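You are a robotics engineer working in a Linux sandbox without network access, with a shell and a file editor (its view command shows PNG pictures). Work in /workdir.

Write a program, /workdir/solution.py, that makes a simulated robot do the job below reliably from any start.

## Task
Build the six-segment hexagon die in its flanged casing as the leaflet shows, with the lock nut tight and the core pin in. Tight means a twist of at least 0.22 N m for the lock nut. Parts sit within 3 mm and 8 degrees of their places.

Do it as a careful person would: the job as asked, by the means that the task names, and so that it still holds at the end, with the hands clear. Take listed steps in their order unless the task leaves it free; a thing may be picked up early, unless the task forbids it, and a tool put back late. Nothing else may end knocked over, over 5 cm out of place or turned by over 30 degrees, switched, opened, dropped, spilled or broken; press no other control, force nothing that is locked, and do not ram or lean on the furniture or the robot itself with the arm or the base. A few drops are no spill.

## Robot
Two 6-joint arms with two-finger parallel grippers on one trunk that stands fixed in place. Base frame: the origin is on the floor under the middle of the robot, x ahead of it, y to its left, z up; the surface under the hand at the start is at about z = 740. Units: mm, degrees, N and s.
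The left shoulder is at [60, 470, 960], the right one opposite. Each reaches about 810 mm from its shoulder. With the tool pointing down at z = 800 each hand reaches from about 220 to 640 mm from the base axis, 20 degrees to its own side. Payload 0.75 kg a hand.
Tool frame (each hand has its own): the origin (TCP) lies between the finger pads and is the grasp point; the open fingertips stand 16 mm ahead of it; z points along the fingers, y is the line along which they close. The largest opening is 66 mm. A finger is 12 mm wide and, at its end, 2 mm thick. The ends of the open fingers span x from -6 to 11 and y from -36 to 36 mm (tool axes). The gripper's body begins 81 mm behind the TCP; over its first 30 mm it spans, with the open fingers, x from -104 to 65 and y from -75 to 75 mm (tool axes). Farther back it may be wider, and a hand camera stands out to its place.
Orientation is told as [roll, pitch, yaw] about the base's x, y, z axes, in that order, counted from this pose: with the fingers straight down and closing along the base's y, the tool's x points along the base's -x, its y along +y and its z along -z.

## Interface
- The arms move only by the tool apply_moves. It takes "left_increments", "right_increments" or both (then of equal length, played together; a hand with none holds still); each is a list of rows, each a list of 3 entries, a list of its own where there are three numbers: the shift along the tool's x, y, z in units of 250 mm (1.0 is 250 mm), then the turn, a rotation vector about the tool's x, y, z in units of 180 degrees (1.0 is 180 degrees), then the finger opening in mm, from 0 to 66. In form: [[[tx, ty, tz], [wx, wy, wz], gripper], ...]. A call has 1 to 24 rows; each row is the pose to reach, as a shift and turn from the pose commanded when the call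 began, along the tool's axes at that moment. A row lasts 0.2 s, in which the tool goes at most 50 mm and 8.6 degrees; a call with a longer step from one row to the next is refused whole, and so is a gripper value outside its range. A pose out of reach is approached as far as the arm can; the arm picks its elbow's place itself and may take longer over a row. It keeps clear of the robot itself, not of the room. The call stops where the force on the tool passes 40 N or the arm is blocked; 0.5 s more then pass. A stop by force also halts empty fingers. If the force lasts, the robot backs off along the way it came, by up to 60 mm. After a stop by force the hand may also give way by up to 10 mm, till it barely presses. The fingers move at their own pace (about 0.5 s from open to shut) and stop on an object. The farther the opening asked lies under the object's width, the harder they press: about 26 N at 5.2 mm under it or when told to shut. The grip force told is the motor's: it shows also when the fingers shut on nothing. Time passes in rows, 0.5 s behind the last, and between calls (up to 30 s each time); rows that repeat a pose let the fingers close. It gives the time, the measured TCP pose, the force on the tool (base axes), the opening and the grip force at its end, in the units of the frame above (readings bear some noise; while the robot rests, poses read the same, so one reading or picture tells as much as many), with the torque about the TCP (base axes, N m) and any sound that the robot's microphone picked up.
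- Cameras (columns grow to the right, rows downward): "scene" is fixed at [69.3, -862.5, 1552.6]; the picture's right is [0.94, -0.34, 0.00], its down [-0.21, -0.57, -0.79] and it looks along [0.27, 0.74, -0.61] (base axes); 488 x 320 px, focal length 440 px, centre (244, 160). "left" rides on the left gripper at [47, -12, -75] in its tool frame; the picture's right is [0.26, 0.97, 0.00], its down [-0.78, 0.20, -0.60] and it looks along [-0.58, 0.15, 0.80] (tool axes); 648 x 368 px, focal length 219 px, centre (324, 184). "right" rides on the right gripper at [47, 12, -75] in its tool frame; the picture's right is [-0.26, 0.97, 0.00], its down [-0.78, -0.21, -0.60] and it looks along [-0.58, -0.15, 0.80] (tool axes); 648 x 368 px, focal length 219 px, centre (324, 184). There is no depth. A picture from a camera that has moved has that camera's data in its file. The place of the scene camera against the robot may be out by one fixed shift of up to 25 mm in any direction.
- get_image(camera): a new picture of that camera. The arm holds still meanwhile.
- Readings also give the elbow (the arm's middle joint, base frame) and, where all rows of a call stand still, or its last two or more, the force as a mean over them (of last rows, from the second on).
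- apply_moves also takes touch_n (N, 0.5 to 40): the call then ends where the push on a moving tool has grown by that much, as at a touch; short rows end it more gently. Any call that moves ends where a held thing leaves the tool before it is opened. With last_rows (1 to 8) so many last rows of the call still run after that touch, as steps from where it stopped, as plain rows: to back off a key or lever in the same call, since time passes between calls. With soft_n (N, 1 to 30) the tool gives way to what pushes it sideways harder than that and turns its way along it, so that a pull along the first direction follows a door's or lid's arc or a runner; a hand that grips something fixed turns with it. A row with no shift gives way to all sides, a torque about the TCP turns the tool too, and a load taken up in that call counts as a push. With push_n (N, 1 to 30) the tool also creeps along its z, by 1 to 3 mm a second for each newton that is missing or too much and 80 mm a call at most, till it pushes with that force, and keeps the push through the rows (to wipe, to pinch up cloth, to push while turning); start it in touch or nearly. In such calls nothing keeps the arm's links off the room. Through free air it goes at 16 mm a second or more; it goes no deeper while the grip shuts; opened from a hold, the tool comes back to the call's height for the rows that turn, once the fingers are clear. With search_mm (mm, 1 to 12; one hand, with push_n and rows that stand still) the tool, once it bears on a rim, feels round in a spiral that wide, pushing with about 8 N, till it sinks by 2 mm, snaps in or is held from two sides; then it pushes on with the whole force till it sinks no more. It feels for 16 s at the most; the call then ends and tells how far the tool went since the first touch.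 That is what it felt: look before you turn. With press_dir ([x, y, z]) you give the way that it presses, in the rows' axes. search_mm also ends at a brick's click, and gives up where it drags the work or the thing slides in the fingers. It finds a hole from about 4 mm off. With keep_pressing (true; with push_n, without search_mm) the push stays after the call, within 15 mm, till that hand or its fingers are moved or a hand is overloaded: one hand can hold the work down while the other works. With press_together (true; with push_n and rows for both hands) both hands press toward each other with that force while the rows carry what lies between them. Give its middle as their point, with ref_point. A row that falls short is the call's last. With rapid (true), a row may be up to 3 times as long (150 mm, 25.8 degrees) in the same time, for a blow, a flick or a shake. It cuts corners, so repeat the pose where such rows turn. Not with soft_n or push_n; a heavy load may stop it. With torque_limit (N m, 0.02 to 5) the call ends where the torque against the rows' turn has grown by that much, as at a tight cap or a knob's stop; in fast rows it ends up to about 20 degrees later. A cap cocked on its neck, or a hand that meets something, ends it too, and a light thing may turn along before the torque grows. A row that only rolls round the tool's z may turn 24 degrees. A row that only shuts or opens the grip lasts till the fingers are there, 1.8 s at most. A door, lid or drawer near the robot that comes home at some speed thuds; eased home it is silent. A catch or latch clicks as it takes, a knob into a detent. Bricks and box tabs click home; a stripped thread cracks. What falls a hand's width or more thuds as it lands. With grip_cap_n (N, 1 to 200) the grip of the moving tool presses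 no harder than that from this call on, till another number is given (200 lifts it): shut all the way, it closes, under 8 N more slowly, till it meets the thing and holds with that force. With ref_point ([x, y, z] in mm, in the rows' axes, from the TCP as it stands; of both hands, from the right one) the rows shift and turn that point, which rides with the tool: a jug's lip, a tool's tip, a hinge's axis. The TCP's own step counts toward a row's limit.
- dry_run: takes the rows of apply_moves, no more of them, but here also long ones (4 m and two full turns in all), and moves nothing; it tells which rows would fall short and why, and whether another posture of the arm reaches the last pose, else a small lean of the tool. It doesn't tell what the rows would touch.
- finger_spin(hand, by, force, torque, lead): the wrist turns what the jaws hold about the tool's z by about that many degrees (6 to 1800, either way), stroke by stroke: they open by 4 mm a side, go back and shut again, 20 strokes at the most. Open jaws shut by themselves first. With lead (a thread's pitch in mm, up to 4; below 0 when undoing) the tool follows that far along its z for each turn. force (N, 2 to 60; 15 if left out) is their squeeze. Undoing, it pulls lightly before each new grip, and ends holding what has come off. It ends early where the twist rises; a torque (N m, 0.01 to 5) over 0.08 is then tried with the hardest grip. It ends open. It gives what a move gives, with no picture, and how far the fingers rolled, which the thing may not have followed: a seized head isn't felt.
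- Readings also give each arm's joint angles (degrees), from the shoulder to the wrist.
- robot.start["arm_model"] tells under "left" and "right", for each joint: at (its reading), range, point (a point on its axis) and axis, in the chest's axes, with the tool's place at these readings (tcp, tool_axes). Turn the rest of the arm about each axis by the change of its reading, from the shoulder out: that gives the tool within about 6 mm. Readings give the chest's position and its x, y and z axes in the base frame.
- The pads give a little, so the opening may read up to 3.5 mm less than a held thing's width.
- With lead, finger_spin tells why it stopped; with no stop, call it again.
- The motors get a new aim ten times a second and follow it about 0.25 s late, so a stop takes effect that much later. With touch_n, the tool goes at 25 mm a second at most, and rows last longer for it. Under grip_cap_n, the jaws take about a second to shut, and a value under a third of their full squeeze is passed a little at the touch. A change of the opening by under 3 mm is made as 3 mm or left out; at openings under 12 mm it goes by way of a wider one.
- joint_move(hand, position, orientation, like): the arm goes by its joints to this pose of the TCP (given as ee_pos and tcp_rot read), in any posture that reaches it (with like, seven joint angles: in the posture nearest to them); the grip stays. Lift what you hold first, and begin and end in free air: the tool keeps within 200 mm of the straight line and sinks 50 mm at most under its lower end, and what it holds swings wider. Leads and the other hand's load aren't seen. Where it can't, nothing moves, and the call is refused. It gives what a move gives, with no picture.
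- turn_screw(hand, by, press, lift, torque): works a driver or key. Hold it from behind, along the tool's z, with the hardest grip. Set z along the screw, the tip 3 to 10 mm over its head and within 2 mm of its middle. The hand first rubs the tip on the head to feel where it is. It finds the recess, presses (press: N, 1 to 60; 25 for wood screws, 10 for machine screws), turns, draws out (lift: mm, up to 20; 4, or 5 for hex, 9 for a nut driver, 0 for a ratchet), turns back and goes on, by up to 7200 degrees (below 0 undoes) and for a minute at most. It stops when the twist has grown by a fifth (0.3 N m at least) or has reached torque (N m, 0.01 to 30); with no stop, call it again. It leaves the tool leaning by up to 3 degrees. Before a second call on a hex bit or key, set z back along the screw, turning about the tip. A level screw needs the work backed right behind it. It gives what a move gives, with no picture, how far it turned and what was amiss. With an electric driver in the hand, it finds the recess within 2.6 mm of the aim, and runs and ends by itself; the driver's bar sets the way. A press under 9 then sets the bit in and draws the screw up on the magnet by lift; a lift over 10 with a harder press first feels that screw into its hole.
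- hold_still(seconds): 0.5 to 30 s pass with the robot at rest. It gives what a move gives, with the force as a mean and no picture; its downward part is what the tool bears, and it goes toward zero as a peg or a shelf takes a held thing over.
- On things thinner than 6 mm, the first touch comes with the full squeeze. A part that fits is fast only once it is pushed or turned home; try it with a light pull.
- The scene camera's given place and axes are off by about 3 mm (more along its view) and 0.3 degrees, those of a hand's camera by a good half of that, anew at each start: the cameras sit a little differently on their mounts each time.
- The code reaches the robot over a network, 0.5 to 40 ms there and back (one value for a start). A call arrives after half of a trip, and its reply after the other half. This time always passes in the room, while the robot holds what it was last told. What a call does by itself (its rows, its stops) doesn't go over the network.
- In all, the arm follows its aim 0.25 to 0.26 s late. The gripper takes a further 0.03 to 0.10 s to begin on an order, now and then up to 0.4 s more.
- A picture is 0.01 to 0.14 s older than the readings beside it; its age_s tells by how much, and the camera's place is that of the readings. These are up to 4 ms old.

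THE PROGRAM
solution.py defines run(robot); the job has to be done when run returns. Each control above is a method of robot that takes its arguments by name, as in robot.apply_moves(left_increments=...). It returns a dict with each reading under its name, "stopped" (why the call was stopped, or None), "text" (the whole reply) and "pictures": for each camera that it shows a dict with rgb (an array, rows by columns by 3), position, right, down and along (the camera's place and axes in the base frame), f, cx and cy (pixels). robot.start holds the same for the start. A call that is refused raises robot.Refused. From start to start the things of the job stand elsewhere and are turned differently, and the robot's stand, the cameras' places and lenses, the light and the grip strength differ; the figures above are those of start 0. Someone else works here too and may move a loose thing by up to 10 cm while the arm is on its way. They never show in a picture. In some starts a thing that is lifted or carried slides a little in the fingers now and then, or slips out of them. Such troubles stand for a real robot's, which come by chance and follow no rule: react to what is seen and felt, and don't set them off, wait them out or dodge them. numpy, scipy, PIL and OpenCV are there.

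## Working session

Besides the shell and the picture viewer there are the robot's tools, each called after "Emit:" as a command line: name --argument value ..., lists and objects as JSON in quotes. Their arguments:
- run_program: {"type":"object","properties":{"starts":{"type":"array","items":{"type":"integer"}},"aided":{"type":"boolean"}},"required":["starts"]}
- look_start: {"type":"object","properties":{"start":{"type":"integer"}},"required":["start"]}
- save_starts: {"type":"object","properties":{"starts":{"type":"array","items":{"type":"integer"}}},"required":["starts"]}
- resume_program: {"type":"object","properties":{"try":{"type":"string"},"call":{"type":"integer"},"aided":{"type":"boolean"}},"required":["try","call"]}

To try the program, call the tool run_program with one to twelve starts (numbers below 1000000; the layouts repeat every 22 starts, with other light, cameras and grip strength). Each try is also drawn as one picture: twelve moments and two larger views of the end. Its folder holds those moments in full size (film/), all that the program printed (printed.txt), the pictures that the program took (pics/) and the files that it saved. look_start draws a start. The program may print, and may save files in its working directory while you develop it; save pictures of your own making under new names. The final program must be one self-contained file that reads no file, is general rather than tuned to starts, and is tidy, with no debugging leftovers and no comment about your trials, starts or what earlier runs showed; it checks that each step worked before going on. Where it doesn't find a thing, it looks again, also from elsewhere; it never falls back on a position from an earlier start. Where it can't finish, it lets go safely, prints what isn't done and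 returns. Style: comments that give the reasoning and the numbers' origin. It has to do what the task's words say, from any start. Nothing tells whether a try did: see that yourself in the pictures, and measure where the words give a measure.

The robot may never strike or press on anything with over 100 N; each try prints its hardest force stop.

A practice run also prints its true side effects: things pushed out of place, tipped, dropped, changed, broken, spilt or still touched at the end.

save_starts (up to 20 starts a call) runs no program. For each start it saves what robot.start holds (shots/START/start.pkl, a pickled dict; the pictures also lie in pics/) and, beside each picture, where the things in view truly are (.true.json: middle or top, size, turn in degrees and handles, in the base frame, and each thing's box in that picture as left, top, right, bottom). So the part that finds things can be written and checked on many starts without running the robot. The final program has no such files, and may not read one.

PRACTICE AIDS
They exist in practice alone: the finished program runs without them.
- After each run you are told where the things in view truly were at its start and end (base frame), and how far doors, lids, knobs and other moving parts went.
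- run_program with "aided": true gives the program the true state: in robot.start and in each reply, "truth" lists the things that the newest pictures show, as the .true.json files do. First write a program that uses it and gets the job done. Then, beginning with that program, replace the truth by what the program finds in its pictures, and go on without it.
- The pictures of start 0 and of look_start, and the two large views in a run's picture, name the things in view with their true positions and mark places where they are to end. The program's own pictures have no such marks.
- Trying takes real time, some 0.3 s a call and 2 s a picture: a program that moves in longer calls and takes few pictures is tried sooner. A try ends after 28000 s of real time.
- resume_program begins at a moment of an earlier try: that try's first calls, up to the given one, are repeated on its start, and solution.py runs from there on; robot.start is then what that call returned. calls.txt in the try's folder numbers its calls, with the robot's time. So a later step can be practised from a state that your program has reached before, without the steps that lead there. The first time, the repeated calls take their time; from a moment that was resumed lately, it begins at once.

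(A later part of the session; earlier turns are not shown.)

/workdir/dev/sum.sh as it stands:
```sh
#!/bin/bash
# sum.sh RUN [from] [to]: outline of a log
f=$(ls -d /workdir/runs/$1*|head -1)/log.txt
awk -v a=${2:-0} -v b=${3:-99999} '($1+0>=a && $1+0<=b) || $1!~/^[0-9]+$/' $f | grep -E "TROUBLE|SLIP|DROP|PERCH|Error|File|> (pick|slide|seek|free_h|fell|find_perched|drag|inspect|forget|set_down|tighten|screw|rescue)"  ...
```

Emit:
run_program --starts '[44,45,46,47,48,50,51,52,54,55,56,57]' --aided true

```text
start 44: the program ran to its end; ended at 1358 s after 758 calls; force stops 0; side effects: none; picture: runs/030_start44/film.png
truly, at the start (base frame, mm): flanged casing middle [333.0, -122.0, 757.0], turned 169.0 degrees; hex ejector middle [540.0, 58.0, 759.0], turned 121.0 degrees; carbide segment middle [384.0, -45.0, 754.0], turned 35.0 degrees; carbide segment middle [460.0, 226.0, 754.0], turned -21.0 degrees; carbide segment middle [518.0, 276.0, 754.0], turned 130.0 degrees; carbide segment middle [551.0, 22.0, 754.0], turned 65.0 degrees; carbide segment middle [336.0, -6.0, 754.0], turned -152.0 degrees; carbide segment middle [453.0, 38.0, 754.0], turned 98.0 degrees; clamp ring middle [400.0, 194.0, 748.0], turned -173.0 degrees; core pin middle [556.0, -133.0, 779.0], turned -100.0 degrees; lock nut middle [428.0, -212.0, 755.0], turned 102.0 degrees; pin block middle [559.0, -112.0, 753.0], turned -100.0 degrees; leaflet middle [730.0, -10.0, 873.0], turned -93.0 degrees
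truly, at the end (base frame, mm): flanged casing middle [305.0, -8.0, 757.0], turned 148.0 degrees; hex ejector middle [305.0, -8.0, 767.0], turned 87.0 degrees; carbide segment middle [316.0, -15.0, 776.0], turned -33.0 degrees; carbide segment middle [317.0, -3.0, 776.0], turned 28.0 degrees; carbide segment middle [295.0, -2.0, 776.0], turned 147.0 degrees; carbide segment middle [294.0, -14.0, 776.0], turned -152.0 degrees; carbide segment middle [305.0, -21.0, 776.0], turned -93.0 degrees; carbide segment middle [306.0, 4.0, 776.0], turned 87.0 degrees; clamp ring middle [305.0, -9.0, 782.0], turned 148.0 degrees; core pin middle [305.0, -8.0, 781.0], turned -119.0 degrees; lock nut middle [305.0, -8.0, 781.0], turned -3.0 degrees; pin block middle [558.0, -113.0, 753.0], turned -101.0 degrees; leaflet middle [730.0, -10.0, 873.0], turned -93.0 degrees
Trouble: the right arm's move ended early (dropped)
Trouble: the right arm's move ended early (dropped)
Trouble: the left arm's move ended early (dropped)
Trouble: out of the left arm's reach
Trouble: the left arm's move ended early (dropped)
The die is built; the nut bore 0.35 N m.
calls 758 real 1735 cpu 134 {'joint': (22, 15), 'apply': (593, 1168), 'get_i': (143, 143)}

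start 45: the program ran to its end; ended at 966 s after 549 calls; force stops 0; side effects: none; picture: runs/030_start45/film.png
truly, at the start (base frame, mm): flanged casing middle [300.0, -90.0, 757.0], turned -22.0 degrees; hex ejector middle [465.0, -338.0, 759.0], turned -146.0 degrees; carbide segment middle [386.0, -155.0, 754.0], turned -82.0 degrees; carbide segment middle [270.0, 152.0, 754.0], turned 65.0 degrees; carbide segment middle [381.0, 140.0, 754.0], turned -172.0 degrees; carbide segment middle [473.0, 167.0, 754.0], turned -91.0 degrees; carbide segment middle [616.0, -126.0, 754.0], turned -23.0 degrees; carbide segment middle [395.0, 93.0, 754.0], turned 77.0 degrees; clamp ring middle [259.0, -248.0, 748.0], turned 107.0 degrees; core pin middle [490.0, -199.0, 779.0], turned -93.0 degrees; lock nut middle [416.0, 7.0, 755.0], turned 113.0 degrees; pin block middle [491.0, -178.0, 753.0], turned -93.0 degrees
truly, at the end (base frame, mm): flanged casing middle [299.0, -17.0, 757.0], turned -57.0 degrees; hex ejector middle [299.0, -17.0, 767.0], turned -117.0 degrees; carbide segment middle [306.0, -28.0, 776.0], turned -57.0 degrees; carbide segment middle [305.0, -5.0, 776.0], turned 65.0 degrees; carbide segment middle [292.0, -6.0, 776.0], turned 124.0 degrees; carbide segment middle [287.0, -18.0, 776.0], turned -177.0 degrees; carbide segment middle [294.0, -28.0, 776.0], turned -117.0 degrees; carbide segment middle [312.0, -16.0, 776.0], turned 3.0 degrees; core pin middle [299.0, -17.0, 781.0], turned -97.0 degrees; lock nut middle [299.0, -17.0, 781.0], turned -9.0 degrees; keeper disc middle [390.0, 375.0, 748.0], turned -75.0 degrees; pin block middle [490.0, -180.0, 753.0], turned -96.0 degrees
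Trouble: the right arm's move ended early (dropped)
Trouble: the right arm's move ended early (dropped)
The die is built; the nut bore 0.34 N m.
calls 549 real 1496 cpu 131 {'joint': (19, 11), 'apply': (432, 894), 'get_i': (98, 84)}

start 46: the program ran to its end; ended at 5886 s after 3204 calls; force stops 0; side effects: none; picture: runs/030_start46/film.png
truly, at the start (base frame, mm): flanged casing middle [509.0, 44.0, 757.0], turned -76.0 degrees; hex ejector middle [467.0, -167.0, 759.0], turned -66.0 degrees; carbide segment middle [353.0, 124.0, 754.0], turned 9.0 degrees; carbide segment middle [454.0, 192.0, 754.0], turned 100.0 degrees; carbide segment middle [429.0, 82.0, 754.0], turned -157.0 degrees; carbide segment middle [642.0, 87.0, 754.0], turned 148.0 degrees; carbide segment middle [530.0, 163.0, 754.0], turned 133.0 degrees; carbide segment middle [434.0, -11.0, 754.0], turned 137.0 degrees; clamp ring middle [603.0, -162.0, 748.0], turned 72.0 degrees; core pin middle [611.0, -86.0, 779.0], turned -91.0 degrees; lock nut middle [470.0, -108.0, 755.0], turned -1.0 degrees; pin block middle [611.0, -65.0, 753.0], turned -91.0 degrees; blue piercing punch middle [560.0, 471.0, 779.0], turned -90.0 degrees; keeper disc middle [440.0, 525.0, 748.0], turned -75.0 degrees
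truly, at the end (base frame, mm): flanged casing middle [327.0, -1.0, 757.0], turned -77.0 degrees; hex ejector middle [327.0, -1.0, 767.0], turned -17.0 degrees; carbide segment middle [324.0, 11.0, 776.0], turned 103.0 degrees; carbide segment middle [339.0, -4.0, 776.0], turned -16.0 degrees; carbide segment middle [330.0, -13.0, 776.0], turned -77.0 degrees; carbide segment middle [318.0, -9.0, 776.0], turned -137.0 degrees; carbide segment middle [336.0, 8.0, 776.0], turned 43.0 degrees; carbide segment middle [315.0, 3.0, 776.0], turned 164.0 degrees; clamp ring middle [327.0, 0.0, 782.0], turned -17.0 degrees; core pin middle [611.0, -86.0, 779.0], turned -91.0 degrees; lock nut middle [355.0, -114.0, 755.0], turned -136.0 degrees; thumb nut middle [335.0, 550.0, 748.0], turned -90.0 degrees; keeper disc middle [440.0, 525.0, 748.0], turned -75.0 degrees; pin block middle [611.0, -65.0, 753.0], turned -91.0 degrees; blue piercing punch middle [560.0, 471.0, 779.0], turned -90.0 degrees; yellow hexagon punch middle [560.0, 515.0, 778.0], turned -90.0 degrees
Trouble: the left arm's move ended early (dropped)
Trouble: the right arm's move ended early (dropped)
Trouble: the right arm's move ended early (dropped)
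Trouble: the nut does not go in
Trouble: the right arm's move ended early (dropped)
Trouble: the nut does not go in
Trouble: the nut does not go in
Trouble: the nut does not go in
Trouble: the nut does not go in
Trouble: the nut does not go in
Trouble: the nut does not go in
Trouble: the nut does not go in
Trouble: the nut does not go in
Trouble: the nut does not go in
Trouble: the nut does not go in
Trouble: the nut does not go in
Trouble: the nut does not go in
Trouble: the nut does not go in
Trouble: the nut does not go in
Trouble: the nut does not go in
Trouble: the nut does not go in
Trouble: the nut does not go in
Trouble: the nut does not go in
Trouble: the nut does not go in
Trouble: the nut does not go in
Trouble: the nut does not go in
Trouble: the nut does not go in
Trouble: the nut does not go in
Trouble: the nut does not go in
Trouble: the nut does not go in
Trouble: the nut does not go in
Not done: nut, tight nut, pin
calls 3204 real 9534 cpu 286 {'joint': (16, 9), 'apply': (2630, 8412), 'get_i': (558, 478)}

start 47: the program ran to its end; ended at 1106 s after 619 calls; force stops 0; side effects: none; picture: runs/030_start47/film.png
truly, at the start (base frame, mm): flanged casing middle [466.0, 270.0, 757.0], turned 159.0 degrees; hex ejector middle [464.0, -76.0, 759.0], turned -6.0 degrees; carbide segment middle [402.0, 65.0, 754.0], turned 76.0 degrees; carbide segment middle [447.0, 90.0, 754.0], turned 114.0 degrees; carbide segment middle [442.0, 46.0, 754.0], turned -82.0 degrees; carbide segment middle [496.0, 434.0, 754.0], turned 15.0 degrees; carbide segment middle [443.0, 130.0, 754.0], turned -168.0 degrees; carbide segment middle [615.0, 168.0, 754.0], turned 72.0 degrees; clamp ring middle [373.0, -44.0, 748.0], turned -4.0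 degrees; core pin middle [575.0, -97.0, 779.0], turned -75.0 degrees; lock nut middle [525.0, 126.0, 755.0], turned 79.0 degrees; pin block middle [569.0, -76.0, 753.0], turned -75.0 degrees
truly, at the end (base frame, mm): flanged casing middle [340.0, -8.0, 757.0], turned 115.0 degrees; hex ejector middle [340.0, -8.0, 767.0], turned -63.0 degrees; carbide segment middle [347.0, 3.0, 776.0], turned 57.0 degrees; carbide segment middle [352.0, -8.0, 776.0], turned -4.0 degrees; carbide segment middle [327.0, -7.0, 776.0], turned 176.0 degrees; carbide segment middle [345.0, -19.0, 776.0], turned -63.0 degrees; carbide segment middle [333.0, -18.0, 776.0], turned -124.0 degrees; carbide segment middle [334.0, 4.0, 776.0], turned 116.0 degrees; core pin middle [354.0, -208.0, 745.0], turned -167.0 degrees; lock nut middle [340.0, -8.0, 781.0], turned -58.0 degrees; pin block middle [569.0, -77.0, 753.0], turned -76.0 degrees
Trouble: the left arm's move ended early (dropped)
Trouble: the left arm's move ended early (dropped)
Trouble: the right arm's move ended early (dropped)
Trouble: the left arm's move ended early (dropped)
The die is built; the nut bore 0.38 N m.
calls 619 real 1713 cpu 191 {'joint': (25, 16), 'apply': (479, 1036), 'get_i': (115, 109)}

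start 48: the program ran to its end; ended at 1392 s after 807 calls; force stops 0; side effects: none; picture: runs/030_start48/film.png
truly, at the start (base frame, mm): flanged casing middle [412.0, 99.0, 757.0], turned 22.0 degrees; hex ejector middle [348.0, 7.0, 759.0], turned 42.0 degrees; carbide segment middle [467.0, -3.0, 754.0], turned 7.0 degrees; carbide segment middle [475.0, -81.0, 754.0], turned -70.0 degrees; carbide segment middle [493.0, 271.0, 754.0], turned 162.0 degrees; carbide segment middle [501.0, -35.0, 754.0], turned -105.0 degrees; carbide segment middle [555.0, 141.0, 754.0], turned 90.0 degrees; carbide segment middle [528.0, 28.0, 754.0], turned -94.0 degrees; clamp ring middle [423.0, 274.0, 748.0], turned -134.0 degrees; core pin middle [631.0, -103.0, 779.0], turned -105.0 degrees; lock nut middle [314.0, -89.0, 755.0], turned 128.0 degrees; pin block middle [636.0, -83.0, 753.0], turned -105.0 degrees; blue piercing punch middle [560.0, 471.0, 779.0], turned -90.0 degrees; keeper disc middle [440.0, 525.0, 748.0], turned -75.0 degrees; thumb nut middle [335.0, 550.0, 748.0], turned -90.0 degrees; yellow hexagon punch middle [560.0, 515.0, 778.0], turned -90.0 degrees
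truly, at the end (base frame, mm): flanged casing middle [341.0, 0.0, 757.0], turned -17.0 degrees; hex ejector middle [341.0, 0.0, 767.0], turned -17.0 degrees; carbide segment middle [352.0, -4.0, 776.0], turned -17.0 degrees; carbide segment middle [332.0, -8.0, 776.0], turned -137.0 degrees; carbide segment middle [328.0, 4.0, 776.0], turned 164.0 degrees; carbide segment middle [337.0, 12.0, 776.0], turned 104.0 degrees; carbide segment middle [343.0, -12.0, 776.0], turned -77.0 degrees; carbide segment middle [350.0, 9.0, 776.0], turned 43.0 degrees; core pin middle [341.0, 0.0, 781.0], turned -45.0 degrees; lock nut middle [341.0, 0.0, 781.0], turned 103.0 degrees; thumb nut middle [335.0, 550.0, 748.0], turned -90.0 degrees; keeper disc middle [440.0, 525.0, 748.0], turned -75.0 degrees; pin block middle [635.0, -84.0, 753.0], turned -106.0 degrees; blue piercing punch middle [560.0, 471.0, 779.0], turned -90.0 degrees; yellow hexagon punch middle [560.0, 515.0, 778.0], turned -90.0 degrees; red upsetting punch middle [560.0, 559.0, 779.0], turned -90.0 degrees
Trouble: the left arm's move ended early (dropped)
Trouble: the left arm's move ended early (dropped)
Trouble: the left arm's move ended early (dropped)
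Trouble: the right arm's move ended early (dropped)
Trouble: the left arm's move ended early (stopped in row 4 (left hand): the held thing left the tool; the commanded pose is now the measured one)
Trouble: the left arm's move ended early (stopped in row 4 (left hand): the held thing left the tool; the commanded pose is now the measured one)
The die is built; the nut bore 0.30 N m.
calls 807 real 1902 cpu 155 {'joint': (26, 16), 'apply': (642, 1247), 'get_i': (139, 120)}

start 50: the program ran to its end; ended at 1386 s after 776 calls; force stops 0; side effects: none; picture: runs/030_start50/film.png
truly, at the start (base frame, mm): flanged casing middle [518.0, 20.0, 757.0], turned -166.0 degrees; hex ejector middle [365.0, -137.0, 747.0], turned -37.0 degrees; carbide segment middle [326.0, -163.0, 754.0], turned 144.0 degrees; carbide segment middle [596.0, 5.0, 754.0], turned 25.0 degrees; carbide segment middle [440.0, 28.0, 754.0], turned -91.0 degrees; carbide segment middle [377.0, 42.0, 754.0], turned -31.0 degrees; carbide segment middle [324.0, -17.0, 754.0], turned 127.0 degrees; carbide segment middle [271.0, -88.0, 754.0], turned -128.0 degrees; clamp ring middle [382.0, -91.0, 748.0], turned -67.0 degrees; core pin middle [537.0, -162.0, 779.0], turned -53.0 degrees; lock nut middle [395.0, -209.0, 755.0], turned 95.0 degrees; pin block middle [525.0, -145.0, 753.0], turned -53.0 degrees; blue piercing punch middle [510.0, 371.0, 779.0], turned -90.0 degrees; keeper disc middle [390.0, 425.0, 748.0], turned -75.0 degrees; yellow hexagon punch middle [510.0, 415.0, 778.0], turned -90.0 degrees; leaflet middle [733.0, -3.0, 873.0], turned -93.0 degrees
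truly, at the end (base frame, mm): flanged casing middle [318.0, 6.0, 757.0], turned 172.0 degrees; hex ejector middle [318.0, 6.0, 767.0], turned -8.0 degrees; carbide segment middle [313.0, 17.0, 776.0], turned 112.0 degrees; carbide segment middle [306.0, 7.0, 776.0], turned 173.0 degrees; carbide segment middle [323.0, -6.0, 776.0], turned -68.0 degrees; carbide segment middle [331.0, 4.0, 776.0], turned -8.0 degrees; carbide segment middle [326.0, 16.0, 776.0], turned 52.0 degrees; carbide segment middle [310.0, -4.0, 776.0], turned -128.0 degrees; core pin middle [318.0, 6.0, 781.0], turned -114.0 degrees; lock nut middle [318.0, 6.0, 781.0], turned 76.0 degrees; thumb nut middle [285.0, 450.0, 748.0], turned -90.0 degrees; keeper disc middle [390.0, 425.0, 748.0], turned -75.0 degrees; pin block middle [523.0, -146.0, 753.0], turned -55.0 degrees; yellow hexagon punch middle [510.0, 415.0, 778.0], turned -90.0 degrees; cassette base middle [415.0, 580.0, 769.0], turned -90.0 degrees; blue piercing punch middle [510.0, 371.0, 779.0], turned -90.0 degrees
Trouble: the casing is not where it was
Trouble: the right arm's move ended early (dropped)
Trouble: the left arm's move ended early (dropped)
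Trouble: the right arm's move ended early (dropped)
Trouble: the right arm's move ended early (dropped)
The die is built; the nut bore 0.35 N m.
calls 776 real 2040 cpu 298 {'joint': (22, 13), 'apply': (611, 1174), 'get_i': (143, 123)}

start 51: the program ran to its end; ended at 1208 s after 691 calls; force stops 0; side effects: none; picture: runs/030_start51/film.png
truly, at the start (base frame, mm): flanged casing middle [455.0, -133.0, 757.0], turned -119.0 degrees; hex ejector middle [486.0, 4.0, 759.0], turned 109.0 degrees; carbide segment middle [555.0, -4.0, 754.0], turned -150.0 degrees; carbide segment middle [647.0, 92.0, 754.0], turned 164.0 degrees; carbide segment middle [293.0, 6.0, 754.0], turned -162.0 degrees; carbide segment middle [350.0, 144.0, 754.0], turned 61.0 degrees; carbide segment middle [604.0, -122.0, 754.0], turned -11.0 degrees; carbide segment middle [550.0, 36.0, 754.0], turned -136.0 degrees; clamp ring middle [393.0, 1.0, 748.0], turned -148.0 degrees; core pin middle [566.0, -267.0, 779.0], turned -81.0 degrees; lock nut middle [357.0, -234.0, 755.0], turned -99.0 degrees; pin block middle [563.0, -246.0, 753.0], turned -81.0 degrees; blue piercing punch middle [560.0, 371.0, 779.0], turned -90.0 degrees; keeper disc middle [440.0, 425.0, 748.0], turned -75.0 degrees; thumb nut middle [335.0, 450.0, 748.0], turned -90.0 degrees; yellow hexagon punch middle [560.0, 415.0, 778.0], turned -90.0 degrees
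truly, at the end (base frame, mm): flanged casing middle [463.0, -126.0, 757.0], turned -141.0 degrees; hex ejector middle [462.0, -126.0, 767.0], turned -81.0 degrees; carbide segment middle [474.0, -130.0, 776.0], turned -20.0 degrees; carbide segment middle [452.0, -133.0, 776.0], turned -140.0 degrees; carbide segment middle [461.0, -113.0, 776.0], turned 98.0 degrees; carbide segment middle [464.0, -138.0, 776.0], turned -81.0 degrees; carbide segment middle [472.0, -118.0, 776.0], turned 39.0 degrees; carbide segment middle [451.0, -121.0, 776.0], turned 159.0 degrees; clamp ring middle [463.0, -126.0, 782.0], turned -140.0 degrees; core pin middle [462.0, -126.0, 781.0], turned -120.0 degrees; lock nut middle [463.0, -126.0, 781.0], turned 154.0 degrees; pin block middle [562.0, -246.0, 753.0], turned -82.0 degrees; thumb nut middle [335.0, 450.0, 748.0], turned -90.0 degrees; keeper disc middle [440.0, 425.0, 748.0], turned -75.0 degrees; cassette base middle [465.0, 580.0, 769.0], turned -90.0 degrees; blue piercing punch middle [560.0, 371.0, 779.0], turned -90.0 degrees
Trouble: the right arm's move ended early (dropped)
Trouble: the right arm's move ended early (dropped)
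Trouble: the right arm's move ended early (dropped)
Trouble: the right arm's move ended early (dropped)
The die is built; the nut bore 0.32 N m.
calls 691 real 1695 cpu 137 {'joint': (21, 12), 'apply': (545, 1079), 'get_i': (125, 114)}

start 52: the program ran to its end; ended at 980 s after 560 calls; force stops 0; side effects: none; picture: runs/030_start52/film.png
truly, at the start (base frame, mm): flanged casing middle [513.0, 59.0, 757.0], turned 161.0 degrees; hex ejector middle [332.0, -240.0, 759.0], turned 27.0 degrees; carbide segment middle [306.0, 189.0, 754.0], turned -144.0 degrees; carbide segment middle [388.0, 233.0, 754.0], turned 166.0 degrees; carbide segment middle [338.0, 29.0, 754.0], turned -75.0 degrees; carbide segment middle [431.0, -33.0, 754.0], turned -102.0 degrees; carbide segment middle [421.0, 26.0, 754.0], turned -14.0 degrees; carbide segment middle [396.0, 146.0, 754.0], turned 38.0 degrees; clamp ring middle [566.0, 193.0, 748.0], turned 107.0 degrees; core pin middle [565.0, -152.0, 779.0], turned -114.0 degrees; lock nut middle [368.0, -129.0, 755.0], turned -177.0 degrees; keeper disc middle [390.0, 475.0, 748.0], turned -75.0 degrees; punch stand middle [510.0, 465.0, 752.0], turned -90.0 degrees; thumb nut middle [285.0, 500.0, 748.0], turned -90.0 degrees; pin block middle [574.0, -133.0, 753.0], turned -114.0 degrees
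truly, at the end (base frame, mm): flanged casing middle [317.0, 10.0, 757.0], turned 142.0 degrees; hex ejector middle [317.0, 10.0, 767.0], turned 81.0 degrees; carbide segment middle [307.0, 18.0, 776.0], turned 142.0 degrees; carbide segment middle [305.0, 5.0, 776.0], turned -158.0 degrees; carbide segment middle [315.0, -2.0, 776.0], turned -98.0 degrees; carbide segment middle [327.0, 2.0, 776.0], turned -38.0 degrees; carbide segment middle [329.0, 15.0, 776.0], turned 21.0 degrees; carbide segment middle [319.0, 23.0, 776.0], turned 82.0 degrees; clamp ring middle [317.0, 10.0, 782.0], turned 22.0 degrees; core pin middle [317.0, 10.0, 781.0], turned -105.0 degrees; lock nut middle [317.0, 10.0, 781.0], turned 76.0 degrees; pin block middle [571.0, -134.0, 753.0], turned -116.0 degrees
Trouble: the right arm's move ended early (dropped)
Trouble: the right arm's move ended early (dropped)
The die is built; the nut bore 0.31 N m.
calls 560 real 1310 cpu 90 {'joint': (18, 10), 'apply': (442, 872), 'get_i': (100, 85)}

start 54: the program ran to its end; ended at 5954 s after 3174 calls; force stops 0; side effects: none; picture: runs/030_start54/film.png
truly, at the start (base frame, mm): flanged casing middle [447.0, 75.0, 757.0], turned -90.0 degrees; hex ejector middle [587.0, 0.0, 759.0], turned 132.0 degrees; carbide segment middle [613.0, 305.0, 754.0], turned 47.0 degrees; carbide segment middle [296.0, 285.0, 754.0], turned -110.0 degrees; carbide segment middle [453.0, 304.0, 754.0], turned -131.0 degrees; carbide segment middle [552.0, -8.0, 754.0], turned 159.0 degrees; carbide segment middle [605.0, 128.0, 754.0], turned -114.0 degrees; carbide segment middle [551.0, 170.0, 754.0], turned 10.0 degrees; clamp ring middle [346.0, 106.0, 748.0], turned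 77.0 degrees; core pin middle [646.0, -62.0, 779.0], turned -94.0 degrees; lock nut middle [443.0, -45.0, 755.0], turned -111.0 degrees; blue piercing punch middle [560.0, 471.0, 779.0], turned -90.0 degrees; yellow hexagon punch middle [560.0, 515.0, 778.0], turned -90.0 degrees; keeper disc middle [440.0, 525.0, 748.0], turned -75.0 degrees; punch stand middle [560.0, 515.0, 752.0], turned -90.0 degrees; red upsetting punch middle [560.0, 559.0, 779.0], turned -90.0 degrees
truly, at the end (base frame, mm): flanged casing middle [340.0, 3.0, 757.0], turned -91.0 degrees; hex ejector middle [340.0, 4.0, 767.0], turned -151.0 degrees; carbide segment middle [351.0, -2.0, 776.0], turned -30.0 degrees; carbide segment middle [341.0, -9.0, 776.0], turned -91.0 degrees; carbide segment middle [330.0, -2.0, 776.0], turned -151.0 degrees; carbide segment middle [330.0, 10.0, 776.0], turned 149.0 degrees; carbide segment middle [341.0, 16.0, 776.0], turned 89.0 degrees; carbide segment middle [352.0, 10.0, 776.0], turned 29.0 degrees; clamp ring middle [341.0, 4.0, 782.0], turned 89.0 degrees; core pin middle [646.0, -62.0, 779.0], turned -94.0 degrees; lock nut middle [386.0, -106.0, 755.0], turned -38.0 degrees; thumb nut middle [335.0, 550.0, 748.0], turned -90.0 degrees; keeper disc middle [440.0, 525.0, 748.0], turned -75.0 degrees; pin block middle [647.0, -41.0, 753.0], turned -94.0 degrees; blue piercing punch middle [560.0, 471.0, 779.0], turned -90.0 degrees; yellow hexagon punch middle [560.0, 515.0, 778.0], turned -90.0 degrees
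Trouble: the right arm's move ended early (dropped)
Trouble: the right arm's move ended early (dropped)
Trouble: the right arm's move ended early (dropped)
Trouble: the right arm's move ended early (dropped)
Trouble: the nut does not go in
Trouble: the nut does not go in
Trouble: the nut does not go in
Trouble: the nut does not go in
Trouble: the nut does not go in
Trouble: the nut does not go in
Trouble: the nut does not go in
Trouble: the nut does not go in
Trouble: the nut does not go in
Trouble: the nut does not go in
Trouble: the nut does not go in
Trouble: the nut does not go in
Trouble: the nut does not go in
Trouble: the nut does not go in
Trouble: the nut does not go in
Trouble: the nut does not go in
Trouble: the nut does not go in
Trouble: the nut does not go in
Trouble: the nut does not go in
Trouble: the nut does not go in
Trouble: the nut does not go in
Trouble: the nut does not go in
Trouble: the nut does not go in
Trouble: the nut does not go in
Trouble: the nut does not go in
Trouble: the nut does not go in
Trouble: the nut does not go in
Not done: nut, tight nut, pin
calls 3174 real 9939 cpu 393 {'joint': (16, 9), 'apply': (2587, 8625), 'get_i': (571, 507)}

start 55: the program ran to its end; ended at 1138 s after 640 calls; force stops 0; side effects: none; picture: runs/030_start55/film.png
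truly, at the start (base frame, mm): flanged casing middle [394.0, 50.0, 757.0], turned 128.0 degrees; hex ejector middle [297.0, 41.0, 759.0], turned -173.0 degrees; carbide segment middle [582.0, -94.0, 754.0], turned 146.0 degrees; carbide segment middle [352.0, 252.0, 754.0], turned -17.0 degrees; carbide segment middle [527.0, 181.0, 754.0], turned -130.0 degrees; carbide segment middle [386.0, -80.0, 754.0], turned -137.0 degrees; carbide segment middle [306.0, -3.0, 754.0], turned 80.0 degrees; carbide segment middle [338.0, -52.0, 754.0], turned -52.0 degrees; clamp ring middle [274.0, -151.0, 748.0], turned 30.0 degrees; core pin middle [519.0, -128.0, 779.0], turned -70.0 degrees; lock nut middle [420.0, -171.0, 755.0], turned 90.0 degrees; pin block middle [512.0, -109.0, 753.0], turned -70.0 degrees; blue piercing punch middle [510.0, 371.0, 779.0], turned -90.0 degrees; leaflet middle [728.0, 51.0, 873.0], turned -94.0 degrees; keeper disc middle [390.0, 425.0, 748.0], turned -75.0 degrees; yellow hexagon punch middle [510.0, 415.0, 778.0], turned -90.0 degrees
truly, at the end (base frame, mm): flanged casing middle [307.0, 13.0, 757.0], turned 107.0 degrees; hex ejector middle [307.0, 13.0, 767.0], turned -133.0 degrees; carbide segment middle [298.0, 4.0, 776.0], turned -134.0 degrees; carbide segment middle [319.0, 10.0, 776.0], turned -13.0 degrees; carbide segment middle [311.0, 1.0, 776.0], turned -74.0 degrees; carbide segment middle [295.0, 16.0, 776.0], turned 167.0 degrees; carbide segment middle [316.0, 22.0, 776.0], turned 46.0 degrees; carbide segment middle [303.0, 25.0, 776.0], turned 107.0 degrees; clamp ring middle [307.0, 13.0, 782.0], turned 106.0 degrees; core pin middle [306.0, 13.0, 781.0], turned -22.0 degrees; lock nut middle [307.0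, 13.0, 781.0], turned 52.0 degrees; thumb nut middle [285.0, 450.0, 748.0], turned -90.0 degrees; keeper disc middle [390.0, 425.0, 748.0], turned -75.0 degrees; pin block middle [511.0, -110.0, 753.0], turned -71.0 degrees; yellow hexagon punch middle [510.0, 415.0, 778.0], turned -90.0 degrees; cassette base middle [415.0, 580.0, 769.0], turned -90.0 degrees
Trouble: the right arm's move ended early (dropped)
Trouble: the right arm's move ended early (stopped in row 5 (right hand): the held thing left the tool; the commanded pose is now the measured one)
The die is built; the nut bore 0.33 N m.
calls 640 real 1622 cpu 147 {'joint': (18, 11), 'apply': (508, 1017), 'get_i': (114, 102)}

start 56: the program ran to its end; ended at 1167 s after 685 calls; force stops 0; side effects: none; picture: runs/030_start56/film.png
truly, at the start (base frame, mm): flanged casing middle [476.0, 84.0, 757.0], turned 105.0 degrees; hex ejector middle [306.0, -341.0, 759.0], turned -75.0 degrees; carbide segment middle [608.0, -94.0, 754.0], turned 86.0 degrees; carbide segment middle [505.0, -30.0, 754.0], turned -38.0 degrees; carbide segment middle [296.0, 92.0, 754.0], turned -151.0 degrees; carbide segment middle [443.0, -147.0, 754.0], turned 29.0 degrees; carbide segment middle [580.0, -39.0, 754.0], turned -128.0 degrees; carbide segment middle [397.0, -9.0, 754.0], turned -178.0 degrees; clamp ring middle [422.0, -249.0, 748.0], turned 23.0 degrees; core pin middle [573.0, -321.0, 779.0], turned -79.0 degrees; lock nut middle [363.0, -108.0, 755.0], turned -126.0 degrees; blue piercing punch middle [560.0, 271.0, 779.0], turned -90.0 degrees; thumb nut middle [335.0, 350.0, 748.0], turned -90.0 degrees; keeper disc middle [440.0, 325.0, 748.0], turned -75.0 degrees;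 yellow hexagon punch middle [560.0, 315.0, 778.0], turned -90.0 degrees; punch stand middle [560.0, 315.0, 752.0], turned -90.0 degrees
truly, at the end (base frame, mm): flanged casing middle [342.0, 13.0, 757.0], turned 84.0 degrees; hex ejector middle [342.0, 13.0, 767.0], turned 84.0 degrees; carbide segment middle [343.0, 26.0, 776.0], turned 84.0 degrees; carbide segment middle [353.0, 18.0, 776.0], turned 24.0 degrees; carbide segment middle [340.0, 0.0, 776.0], turned -96.0 degrees; carbide segment middle [352.0, 5.0, 776.0], turned -37.0 degrees; carbide segment middle [332.0, 20.0, 776.0], turned 144.0 degrees; carbide segment middle [330.0, 8.0, 776.0], turned -157.0 degrees; clamp ring middle [342.0, 13.0, 782.0], turned 83.0 degrees; core pin middle [342.0, 13.0, 781.0], turned -97.0 degrees; lock nut middle [342.0, 13.0, 781.0], turned -168.0 degrees; thumb nut middle [335.0, 350.0, 748.0], turned -90.0 degrees; cassette base middle [465.0, 480.0, 769.0], turned -90.0 degrees; keeper disc middle [440.0, 325.0, 748.0], turned -75.0 degrees; red upsetting punch middle [560.0, 359.0, 779.0], turned -90.0 degrees; blue piercing punch middle [560.0, 271.0, 779.0], turned -90.0 degrees
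Trouble: the right arm's move ended early (dropped)
Trouble: the left arm's move ended early (dropped)
Trouble: the left arm's move ended early (dropped)
Trouble: the left arm's move ended early (dropped)
Trouble: the ring is not where it was
The die is built; the nut bore 0.32 N m.
calls 685 real 1476 cpu 99 {'joint': (22, 14), 'apply': (535, 1030), 'get_i': (128, 116)}

start 57: the program ran to its end; ended at 1881 s after 950 calls; force stops 0; side effects: none; picture: runs/030_start57/film.png
truly, at the start (base frame, mm): flanged casing middle [376.0, -107.0, 757.0], turned 31.0 degrees; hex ejector middle [343.0, 50.0, 759.0], turned -62.0 degrees; carbide segment middle [467.0, -48.0, 754.0], turned -179.0 degrees; carbide segment middle [317.0, -197.0, 754.0], turned 94.0 degrees; carbide segment middle [339.0, 133.0, 754.0], turned 113.0 degrees; carbide segment middle [422.0, 79.0, 754.0], turned 97.0 degrees; carbide segment middle [565.0, -210.0, 754.0], turned -16.0 degrees; carbide segment middle [266.0, 49.0, 754.0], turned 83.0 degrees; clamp ring middle [419.0, -296.0, 748.0], turned 64.0 degrees; core pin middle [497.0, -279.0, 779.0], turned -95.0 degrees; lock nut middle [570.0, -82.0, 755.0], turned 84.0 degrees; pin block middle [499.0, -258.0, 753.0], turned -95.0 degrees; blue piercing punch middle [510.0, 321.0, 779.0], turned -90.0 degrees; keeper disc middle [390.0, 375.0, 748.0], turned -75.0 degrees; thumb nut middle [285.0, 400.0, 748.0], turned -90.0 degrees; leaflet middle [722.0, 3.0, 873.0], turned -88.0 degrees
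truly, at the end (base frame, mm): flanged casing middle [321.0, 25.0, 757.0], turned 3.0 degrees; core pin middle [337.0, -39.0, 745.0], turned -172.0 degrees; lock nut middle [321.0, 25.0, 781.0], turned 57.0 degrees; red upsetting punch middle [510.0, 409.0, 779.0], turned -90.0 degrees; yellow hexagon punch middle [510.0, 365.0, 778.0], turned -90.0 degrees; blue piercing punch middle [510.0, 321.0, 779.0], turned -90.0 degrees; punch stand middle [510.0, 365.0, 752.0], turned -90.0 degrees; keeper disc middle [390.0, 375.0, 748.0], turned -75.0 degrees; leaflet middle [714.0, 530.0, 873.0], turned -90.0 degrees; pin block middle [499.0, -258.0, 753.0], turned -95.0 degrees
Trouble: the fingers did not get round the segment
Trouble: the left arm's move ended early (dropped)
Trouble: the left arm's move ended early (stopped in row 6 (left hand): the held thing left the tool; the commanded pose is now the measured one)
Trouble: the right arm's move ended early (stopped in row 5 (right hand): the held thing left the tool; the commanded pose is now the measured one)
Trouble: the right arm's move ended early (dropped)
Trouble: can't find the pin
Trouble: can't find the pin
Trouble: can't find the pin
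Trouble: can't find the pin
Trouble: can't find the pin
Not done: pin
calls 950 real 2728 cpu 555 {'joint': (23, 15), 'apply': (704, 1530), 'get_i': (223, 181)}
```

```bash
cd /workdir && diff <(cat src_bak2/*.py) <(cat src/*.py) | grep -n -i -E "nut|THREAD" | cut -c1-200; for s in 46 54; do echo == $s; dev/sum.sh 030_start$s | head -40; done
```

```text
450:> PERCHED_HOLDS = {"ejector": [5, 19, 33], "segment": [4, 14, 24], "ring": [5, 11], "nut": [10, 20], "pin": [60]}
882:< SEATS = {"ejector": HOLE_FLOOR, "segment": POCKET_FLOOR, "ring": BOSS_TOP, "nut": 26.0, "pin": 8.0}
884:> THREAD_START, NUT_HOME, PITCH = 32.0, 26.0, 2.0     # the nut's foot where the thread takes and when tight
886:> SEATS = {"ejector": HOLE_FLOOR, "segment": POCKET_FLOOR, "ring": BOSS_TOP, "nut": THREAD_START, "pin": HOLE_FLOOR}
888:< THREAD_START, PITCH = 32.0, 2.0     # the height of the nut's foot where the thread takes, and its pitch
900:>     "nut": (DIE_TOP, DIE_TOP, 0, 0, 0, 12),
912:<     twist = 0.0                     # that the lock nut has been seen to bear
917:>         self.twist = 0.0                # that the lock nut has been seen to bear
943:>                 alike = [T @ pose(thing.shape.height * UP, about(0, 180))] * bool(T[2, 2] < .95 and thing.kind != "nut")
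1109:>         if self.built("nut"):
1130:<                 self.scene.put(thing, thing.seat, casing, SEATED + [0, 0, 1.5 * (thing.kind == "nut"), 0, 0, 0])
1132:<         if max(self.scene.support([view], t) for t in [casing] + self.built("nut")) < THERE:
1134:>                 self.scene.put(thing, thing.seat, casing, SEATED + [0, 0, .8 * (thing.kind == "nut"), 0, 0, 0])
1281:<         elif kind == "nut":
1282:<             seat = pose((THREAD_START - SEATS[kind]) * UP) @ seat
1305:>         bases = [t for t in self.scene.things if t.parent is None and t.kind in ("casing", "block", "nut", "ring")]
1308:>             poses = [base.pose() @ seat for seat in seats[:1 if kind in ("nut", "pin") else 6]]
1323:<         """Lets go without turning back, and sees how far down the nut is."""
1326:>         self.scene.put(self.casing, pose((arm.true_pose()[:3, 3] - nut.middle()) * [1, 1, 0]) @ self.casing.local)
1328:<         nut.seat = pose(max(nut.seat[2, 3] - PITCH * turned / 360, SEATS["nut"]) * UP)
1331:<         nut.seat = pose(nut.local[2, 3] * UP)
1333:>         nut.seat = pose(np.clip(nut.seat[2, 3] - PITCH * turned / 360, NUT_HOME, THREAD_START) * UP)
1336:<         nut, idle = self.built("nut")[0], []
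1337:<         arm = min(self.arms, key=lambda arm: self.strain(arm, nut.middle(), 70) - 30 * (arm in self.busy))
1340:>         nut = self.built("nut")[0]
1349:<         if nut.seat[2, 3] > SEATS["nut"] + 1.2:
1350:<             self.grip_nut(arm, nut, 114)
1352:<             self.leave_nut(arm, nut, -228)
1353:<             raise Trouble("the nut does not go down")
1354:<         self.tighten(arm, nut, np.median(idle) if idle else .1)
1356:>             if stiff and nut.local[2, 3] < NUT_HOME + 1.5:
1357:>                 return self.tighten(arm, nut)
1358:>             if stiff:                   # a cocked nut is backed off, to take the thread anew
1359:>                 self.grip_nut(arm, nut, 114)
1361:>                 self.leave_nut(arm, nut, -228)
1362:>         raise Trouble("the nut does not go down")
1364:<     def tighten(self, arm, nut, idle):
1366:>     def tighten(self, arm, nut):
1374:<             if abs(arm.true_pose()[2, 3] - held_at) > 4:    # the pads have slid down the nut
1375:<                 self.leave_nut(arm, nut, 0)
1376:<                 self.grip_nut(arm, nut, -60)
1384:>             self.grip_nut(arm, nut, -60)
1388:>             self.leave_nut(arm, nut, 0)
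1390:<         self.leave_nut(arm, nut, 0)
1393:>         """With the nut on, the casing is slid by the nut. That may loosen it, so it is tightened anew."""
1394:>         nut, arm = self.built("nut")[0], self.builders()[0]
1395:>         self.grip_nut(arm, nut, 0)
1400:>             self.leave_nut(arm, nut, 0)
1401:>         self.tighten(arm, nut)
1449:>         if holder and (holder.held.seat is None or troubles > 2 or self.lost and holder.held.kind == "nut"):
== 46
58 > slide left casing@[515 44 757] ( 20 w 50) [480 130 740] y104
74 > pick right ejector@[473 -168 759] ( 0 w 13)
86 > set_down right [348 4 740] y-80
97 > pick left ejector@[349 5 759] ( 0 w 13)
132 > pick left segment@[356 126 754] ( 0 w 12)
145 DROP segment@[368 143 813] casing [477 129 757] open 0.0
146 TROUBLE the left arm's move ended early (dropped)
146 > forget segment@[368 143 813]
148 > seek segment [368 143 740]
156 > inspect (v34,v35,v36) segment@[364 139 754]
156 > pick left segment@[364 139 754] ( 0 w 12)
186 > pick left segment@[536 165 753] ( 0 w 12)
222 > pick left segment@[460 196 753] ( 0 w 12)
256 > pick left segment@[434 83 754] ( 0 w 12)
290 > slide left casing@[477 128 757] ( 0 w 50) [330 0 740] y104
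306 > pick right segment@[440 -10 753] ( 10 w 12)
343 > pick left segment@[650 89 753] ( 45 w 18)
359 > set_down left [516 172 740] y140
369 > pick left segment@[517 169 754] ( 0 w 12)
403 > pick right ring@[612 -163 747] ( 15 w 49)
417 > set_down right [372 -116 740] y0
420 DROP ring@[577 -156 835] casing [331 -1 757] open 0.0
421 TROUBLE the right arm's move ended early (dropped)
421 > forget ring@[577 -155 835]
423 > seek ring [577 -155 740]
432 > inspect (v76,v77,v78) ring@[611 -163 748]
432 > pick right ring@[612 -163 748] ( 15 w 49)
443 > set_down right [372 -116 740] y0
453 > pick right ring@[373 -113 748] ( 0 w 49)
482 > pick right nut@[476 -108 755] ( 0 w 58)
499 DROP nut@[332 -0 825] casing [330 -0 757] open 0.0
500 TROUBLE the right arm's move ended early (dropped)
500 > forget nut@[332 -0 825]
502 > seek nut [332 -0 740]
512 > inspect (v92,v93,v94) nut@[443 -44 755]
512 > pick right nut@[444 -44 755] ( 0 w 58)
598 TROUBLE the nut does not go in
598 > free_hand right
600 > set_down right [360 -116 740] y0
610 > pick right nut@[358 -117 755] ( 0 w 58)
== 54
59 > pick right ejector@[588 4 759] ( 40 w 13)
69 > set_down right [348 4 740] y60
79 > pick left ejector@[348 3 759] ( 0 w 13)
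110 > pick left segment@[447 312 754] ( 0 w 12)
143 > pick left segment@[288 290 754] ( 0 w 12)
178 > pick left segment@[611 315 754] ( 5 w 12)
214 > pick left segment@[549 177 753] ( 5 w 12)
244 > slide left casing@[443 79 757] ( 0 w 50) [330 0 740] y90
260 > pick left segment@[551 -3 754] ( 35 w 18)
271 > set_down left [456 100 740] y-160
282 > pick left segment@[455 101 754] ( 0 w 12)
314 > pick left segment@[603 135 754] ( 20 w 12)
326 > set_down left [528 196 740] y-120
335 > pick left segment@[528 195 754] ( 0 w 12)
368 > pick left ring@[340 108 747] ( 0 w 49)
397 > pick right nut@[441 -42 754] ( 0 w 58)
418 DROP nut@[344 0 826] casing [336 4 757] open 0.0
419 TROUBLE the right arm's move ended early (dropped)
419 > forget nut@[344 1 826]
421 > seek nut [344 1 740]
430 > inspect (v79,v80,v81) nut@[391 -33 755]
437 > fell_on nut [344 1 740]
437 > find_perched nut casing@[337 4 757] ([337 4 772] y90)
448 PERCH nut on casing 0.69 [45 -35 9] tilt 26 [(385, -32, 767, -135, 27)] [(340, 3, 757, -91, 0)]
448 > pick right nut@[382 -30 766] ( 20 w 58)
461 > set_down right [408 -92 740] y0
463 DROP nut@[379 -33 823] casing [337 4 757] open 0.0
464 TROUBLE the right arm's move ended early (dropped)
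464 > forget nut@[380 -32 823]
466 > seek nut [380 -32 740]
474 > fell_on nut [380 -32 740]
474 > find_perched nut casing@[337 4 757] ([337 4 772] y90)
486 PERCH nut on casing 0.72 [41 -40 9] tilt 26 [(381, -37, 767, -138, 27)] [(340, 3, 757, -91, 0)]
486 > pick right nut@[378 -35 766] ( 20 w 58)
498 > set_down right [408 -92 740] y-120
508 > pick right nut@[408 -90 755] ( 0 w 58)
524 DROP nut@[338 4 825] casing [337 4 757] open 0.0
525 TROUBLE the right arm's move ended early (dropped)
525 > forget nut@[337 4 826]
527 > seek nut [337 4 740]
```

```bash
cd /workdir && for s in 47 57; do echo == $s; dev/sum.sh 030_start$s | tail -32; done; cat dev/lg.sh
```

```text
== 47
156 TROUBLE the left arm's move ended early (dropped)
156 > forget segment@[454 249 817]
158 > seek segment [454 249 740]
167 > inspect (v37,v38,v39) segment@[451 211 754]
167 > pick left segment@[401 63 754] ( 0 w 12)
197 > pick left segment@[447 88 754] ( 0 w 12)
230 > pick left segment@[500 436 754] ( 0 w 12)
266 > pick left segment@[451 211 754] ( 0 w 12)
299 > pick left segment@[442 44 754] ( 5 w 12)
331 > pick left segment@[618 165 753] ( 20 w 12)
341 > set_down left [456 172 740] y20
351 > pick left segment@[458 169 754] ( 0 w 12)
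385 > pick left ring@[370 -47 748] ( 10 w 49)
411 > pick left nut@[526 123 754] ( 0 w 58)
442 > screw
490 > tighten left nut@[469 270 781]
498 > slide_die [-142 -269 -0]
513 > tighten left nut@[332 -1 781]
534 > pick right pin@[575 -102 779] ( 20 w 12)
554 DROP pin@[345 -11 846] casing [337 -8 757] open 0.0
555 TROUBLE the right arm's move ended early (dropped)
555 > forget pin@[346 -11 846]
557 > seek pin [346 -11 740]
567 > inspect (v101,v102,v103) pin@[388 -0 744]
576 > pick left pin@[389 -2 744] ( 42 w 12)
593 DROP pin@[373 13 827] casing [338 -10 757] open 0.0
594 TROUBLE the left arm's move ended early (dropped)
594 > forget pin@[373 14 827]
596 > seek pin [373 14 740]
605 > fell_on pin [373 14 740]
605 > find_perched pin casing@[338 -10 757] ([338 -10 748] y114)
617 PERCH pin on casing 0.46 [-0 0 22] tilt 0 [(354, -208, 745, -167, 87)] [(340, -8, 757, 115, 0)]
== 57
632 > fell_on pin [325 19 740]
632 > find_perched pin casing@[324 19 757] ([324 19 748] y3)
645 PERCH pin on casing None [(337, -39, 745, -172, 87)] [(321, 25, 757, 3, 0)]
702 > inspect (v125,v126,v127) pin@[440 -379 744]
702 > inspect (v125,v126,v127) pin@[498 -379 744]
702 > inspect (v125,v126,v127) pin@[541 -379 744]
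702 > inspect (v125,v126,v127) pin@[484 -379 744]
702 > inspect (v125,v126,v127) pin@[516 400 779]
711 > inspect (v125,v126,v127) pin@[517 357 779]
720 > inspect (v125,v126,v127) pin@[648 443 779]
720 TROUBLE can't find the pin
720 > seek pin
775 > inspect (v149,v150,v151) pin@[633 405 779]
775 TROUBLE can't find the pin
775 > seek pin
827 > inspect (v167,v168,v169) pin@[517 400 779]
827 > inspect (v167,v168,v169) pin@[649 444 779]
827 > inspect (v167,v168,v169) pin@[518 357 779]
827 TROUBLE can't find the pin
827 > seek pin
882 TROUBLE can't find the pin
882 > seek pin
938 > inspect (v203,v204,v205) pin@[543 -379 744]
938 > inspect (v203,v204,v205) pin@[476 -379 744]
938 > inspect (v203,v204,v205) pin@[489 -379 744]
938 > inspect (v203,v204,v205) pin@[422 -378 744]
938 > inspect (v203,v204,v205) pin@[448 -379 744]
938 > inspect (v203,v204,v205) pin@[400 -379 744]
938 > inspect (v203,v204,v205) pin@[517 400 779]
948 > inspect (v203,v204,v205) pin@[517 356 779]
948 > inspect (v203,v204,v205) pin@[649 443 779]
948 TROUBLE can't find the pin
#!/bin/bash
# lg.sh RUN [from call] [to call] [grep -v pattern]: compact log
f=$(ls -d /workdir/runs/$1*|head -1)/log.txt
awk -v a=${2:-0} -v b=${3:-99999} '($1+0>=a && $1+0<=b) || $1!~/^[0-9]+$/' $f | grep -v -E -e "${4:-confirm|fingers|mv [0-9]* miss|CHECKP}" -e '^ *[~^]+ *$' | sed -e 's/  */ /g' -e 's/\[ /[/g' -e 's/^ \([0-9]*\) [0-9]*s/\1/' | cut -c1-${W:-160}
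```

```bash
cd /workdir && dev/lg.sh 030_start46 499 560 | head -60; echo; dev/lg.sh 030_start54 524 570 | head -50
```

```text
499 DROP nut@[332.3 -0.5 825.4] casing [330.6 -0.6 757.1] open 0.0
500 TROUBLE the right arm's move ended early (dropped)
500 TROUBLE the right arm's move ended early (dropped)
500 > forget nut@[332.4 -0.9 825.5]
502 > seek nut [332.4 -0.9 740.0]
512 > search nut (v92,v93,v94) [192.4 -140.9] [472.4 139.1]
512 adj v94 tool [0.1 0.2 0.5 0.2 0.0 0.0] 
512 truth rin z782 t0[-0.7 -0.6 0.1]
512 truth rin z782 t0[-0.7 -0.6 0.1]
512 truth rin z782 t0[-0.7 -0.6 0.1]
512 > inspect (v92,v93,v94) nut@[443.3 -44.3 755.0]
512 adj v94 tool [0.0 0.0 0.0 0.0 0.0 0.0] 
512 < search True 
512 > build nut
512 > pick right nut@[444.8 -44.5 755.0] grip(lean 0 w 58)
516 adj v95 tool [-0.0 0.0 0.2 -0.0 -0.1 0.0] nut 0.51 d0.6
516 truth 
518 adj v96 tool [0.1 0.1 -2.4 -0.1 0.0 0.0] nut 0.33 d1.0
518 truth 
520 mv 14 c miss [-0.2 -0.2 -0.2 0.1 -0.0 -0.1] F [-2.0 -2.6 -0.7]
522 > insert right [0.0 0.0 32.0] y0 50.00 50.00 0 0 0
526 adj v97 tool [0.0 0.0 0.0 0.0 0.0 0.0] nut* 0.38 d0.2
526 held [-4.0 -0.1 18.3 -0.2 0.2 -165.0] open 57.3
530 adj v98 tool [0.1 -0.2 0.2 0.0 0.1 0.0] cas 0.71 d0.3 nut* 0.38 d0.0
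530 held [-4.0 -0.1 18.3 -0.2 0.2 -165.0] open 57.3
530 truth nut z816 t180[-0.6 -0.2 -2.1]
532 adj v99 tool [0.0 -0.2 -0.4 0.0 0.1 0.0] cas 0.66 d0.3 nut* 0.35 d0.0
532 held [-4.0 -0.1 18.3 -0.2 0.2 -165.0] open 57.3
532 truth nut z813 t179[-0.5 -0.5 -1.2]
534 > sink right [331.3 -1.4 814.4] y-62 0
535 mv 9 c miss [-0.4 -0.8 -4.4 -0.2 0.2 -0.1] F [-0.1 0.4 5.0]
540 < sink False [0.9 1.1 -4.3 -0.5 0.2 0.0]
541 mv 5 c miss [0.3 0.8 0.3 0.1 0.1 0.1] F [-0.4 -1.3 -1.9]
542 mv 5 c miss [0.1 -0.0 1.5 0.2 -0.1 -0.0] F [1.1 1.8 -2.2]
546 adj v100 tool [0.0 0.0 0.0 0.0 0.0 0.0] nut* 0.32 d0.4
546 held [-3.8 -0.2 18.3 -1.2 0.2 -164.9] open 57.3
549 adj v101 tool [-0.0 0.0 -0.3 -0.1 0.1 -0.0] cas 0.69 d1.2 nut* 0.39 d0.0
549 held [-3.8 -0.2 18.3 -1.2 0.2 -164.9] open 57.3
549 truth nut z816 t180[0.3 -0.3 -1.3]
551 adj v102 tool [-0.1 0.1 -0.0 -0.0 0.1 -0.0] cas 0.61 d0.3 nut* 0.37 d0.0
551 held [-3.8 -0.2 18.3 -1.2 0.2 -164.9] open 57.3
551 truth nut z810 t179[-0.5 -0.3 -1.8]
552 > sink right [331.0 -1.9 814.4] y-62 0
553 mv 8 c miss [-0.0 0.3 -4.1 -0.1 0.2 0.1] F [-2.7 -3.3 -1.9]
558 < sink False [0.1 -0.2 -4.2 -0.6 0.4 -0.2]
559 mv 5 c miss [0.7 1.9 0.5 0.4 0.0 -0.1] F [-0.6 -0.8 -2.2]
560 mv 6 c miss [0.5 0.7 2.0 0.3 -0.2 -0.1] F [0.2 -0.6 -2.7]

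524 DROP nut@[338.3 4.1 825.9] casing [337.1 4.6 757.2] open 0.0
525 TROUBLE the right arm's move ended early (dropped)
525 TROUBLE the right arm's move ended early (dropped)
525 > forget nut@[337.8 4.3 826.0]
527 > seek nut [337.8 4.3 740.0]
537 > search nut (v105,v106,v107) [197.8 -135.7] [477.8 144.3]
537 adj v107 tool [0.3 -0.0 -0.3 0.1 0.0 0.1] 
537 truth 
537 truth 
537 truth 
537 > inspect (v105,v106,v107) nut@[452.6 -98.2 755.0]
537 adj v107 tool [0.0 0.0 0.0 0.0 0.0 0.0] 
537 < search True 
537 > build nut
537 > pick right nut@[454.8 -98.1 755.0] grip(lean 0 w 58)
541 adj v108 tool [0.0 -0.0 0.0 0.0 -0.1 -0.0] nut 0.66 d1.1
541 truth 
543 adj v109 tool [-0.0 0.0 0.1 -0.0 -0.1 0.0] nut 0.58 d0.9
543 truth 
545 mv 15 c miss [0.4 0.2 0.2 0.1 -0.2 0.0] F [-1.0 -1.4 0.1]
547 > insert right [-0.0 0.0 32.0] y-120 50.00 50.00 0 0 0
549 DROP nut@[453.9 -99.7 824.6] casing [337.2 4.6 757.2] open 0.0
550 TROUBLE the right arm's move ended early (dropped)
550 TROUBLE the right arm's move ended early (dropped)
550 > forget nut@[453.1 -99.1 824.9]
552 > seek nut [453.1 -99.1 740.0]
562 > search nut (v110,v111,v112) [313.1 -239.1] [593.1 40.9]
562 adj v112 tool [-0.2 -0.8 -0.4 0.1 -0.0 -0.0] 
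562 truth 
562 truth 
562 truth 
562 > inspect (v110,v111,v112) nut@[453.1 -100.0 755.0]
562 adj v112 tool [0.0 0.0 0.0 0.0 0.0 0.0] 
562 < search True 
562 > build nut
562 > pick right nut@[452.9 -100.7 755.0] grip(lean 0 w 58)
566 adj v113 tool [0.1 -0.0 0.1 0.0 -0.1 -0.0] nut 0.69 d2.3
566 truth 
568 adj v114 tool [-0.0 -0.0 -0.1 0.0 -0.1 0.0] nut 0.60 d0.5
568 truth 
570 mv 13 c miss [0.4 -0.0 0.3 -0.0 -0.0 -0.1] F [0.5 0.5 0.5]
```

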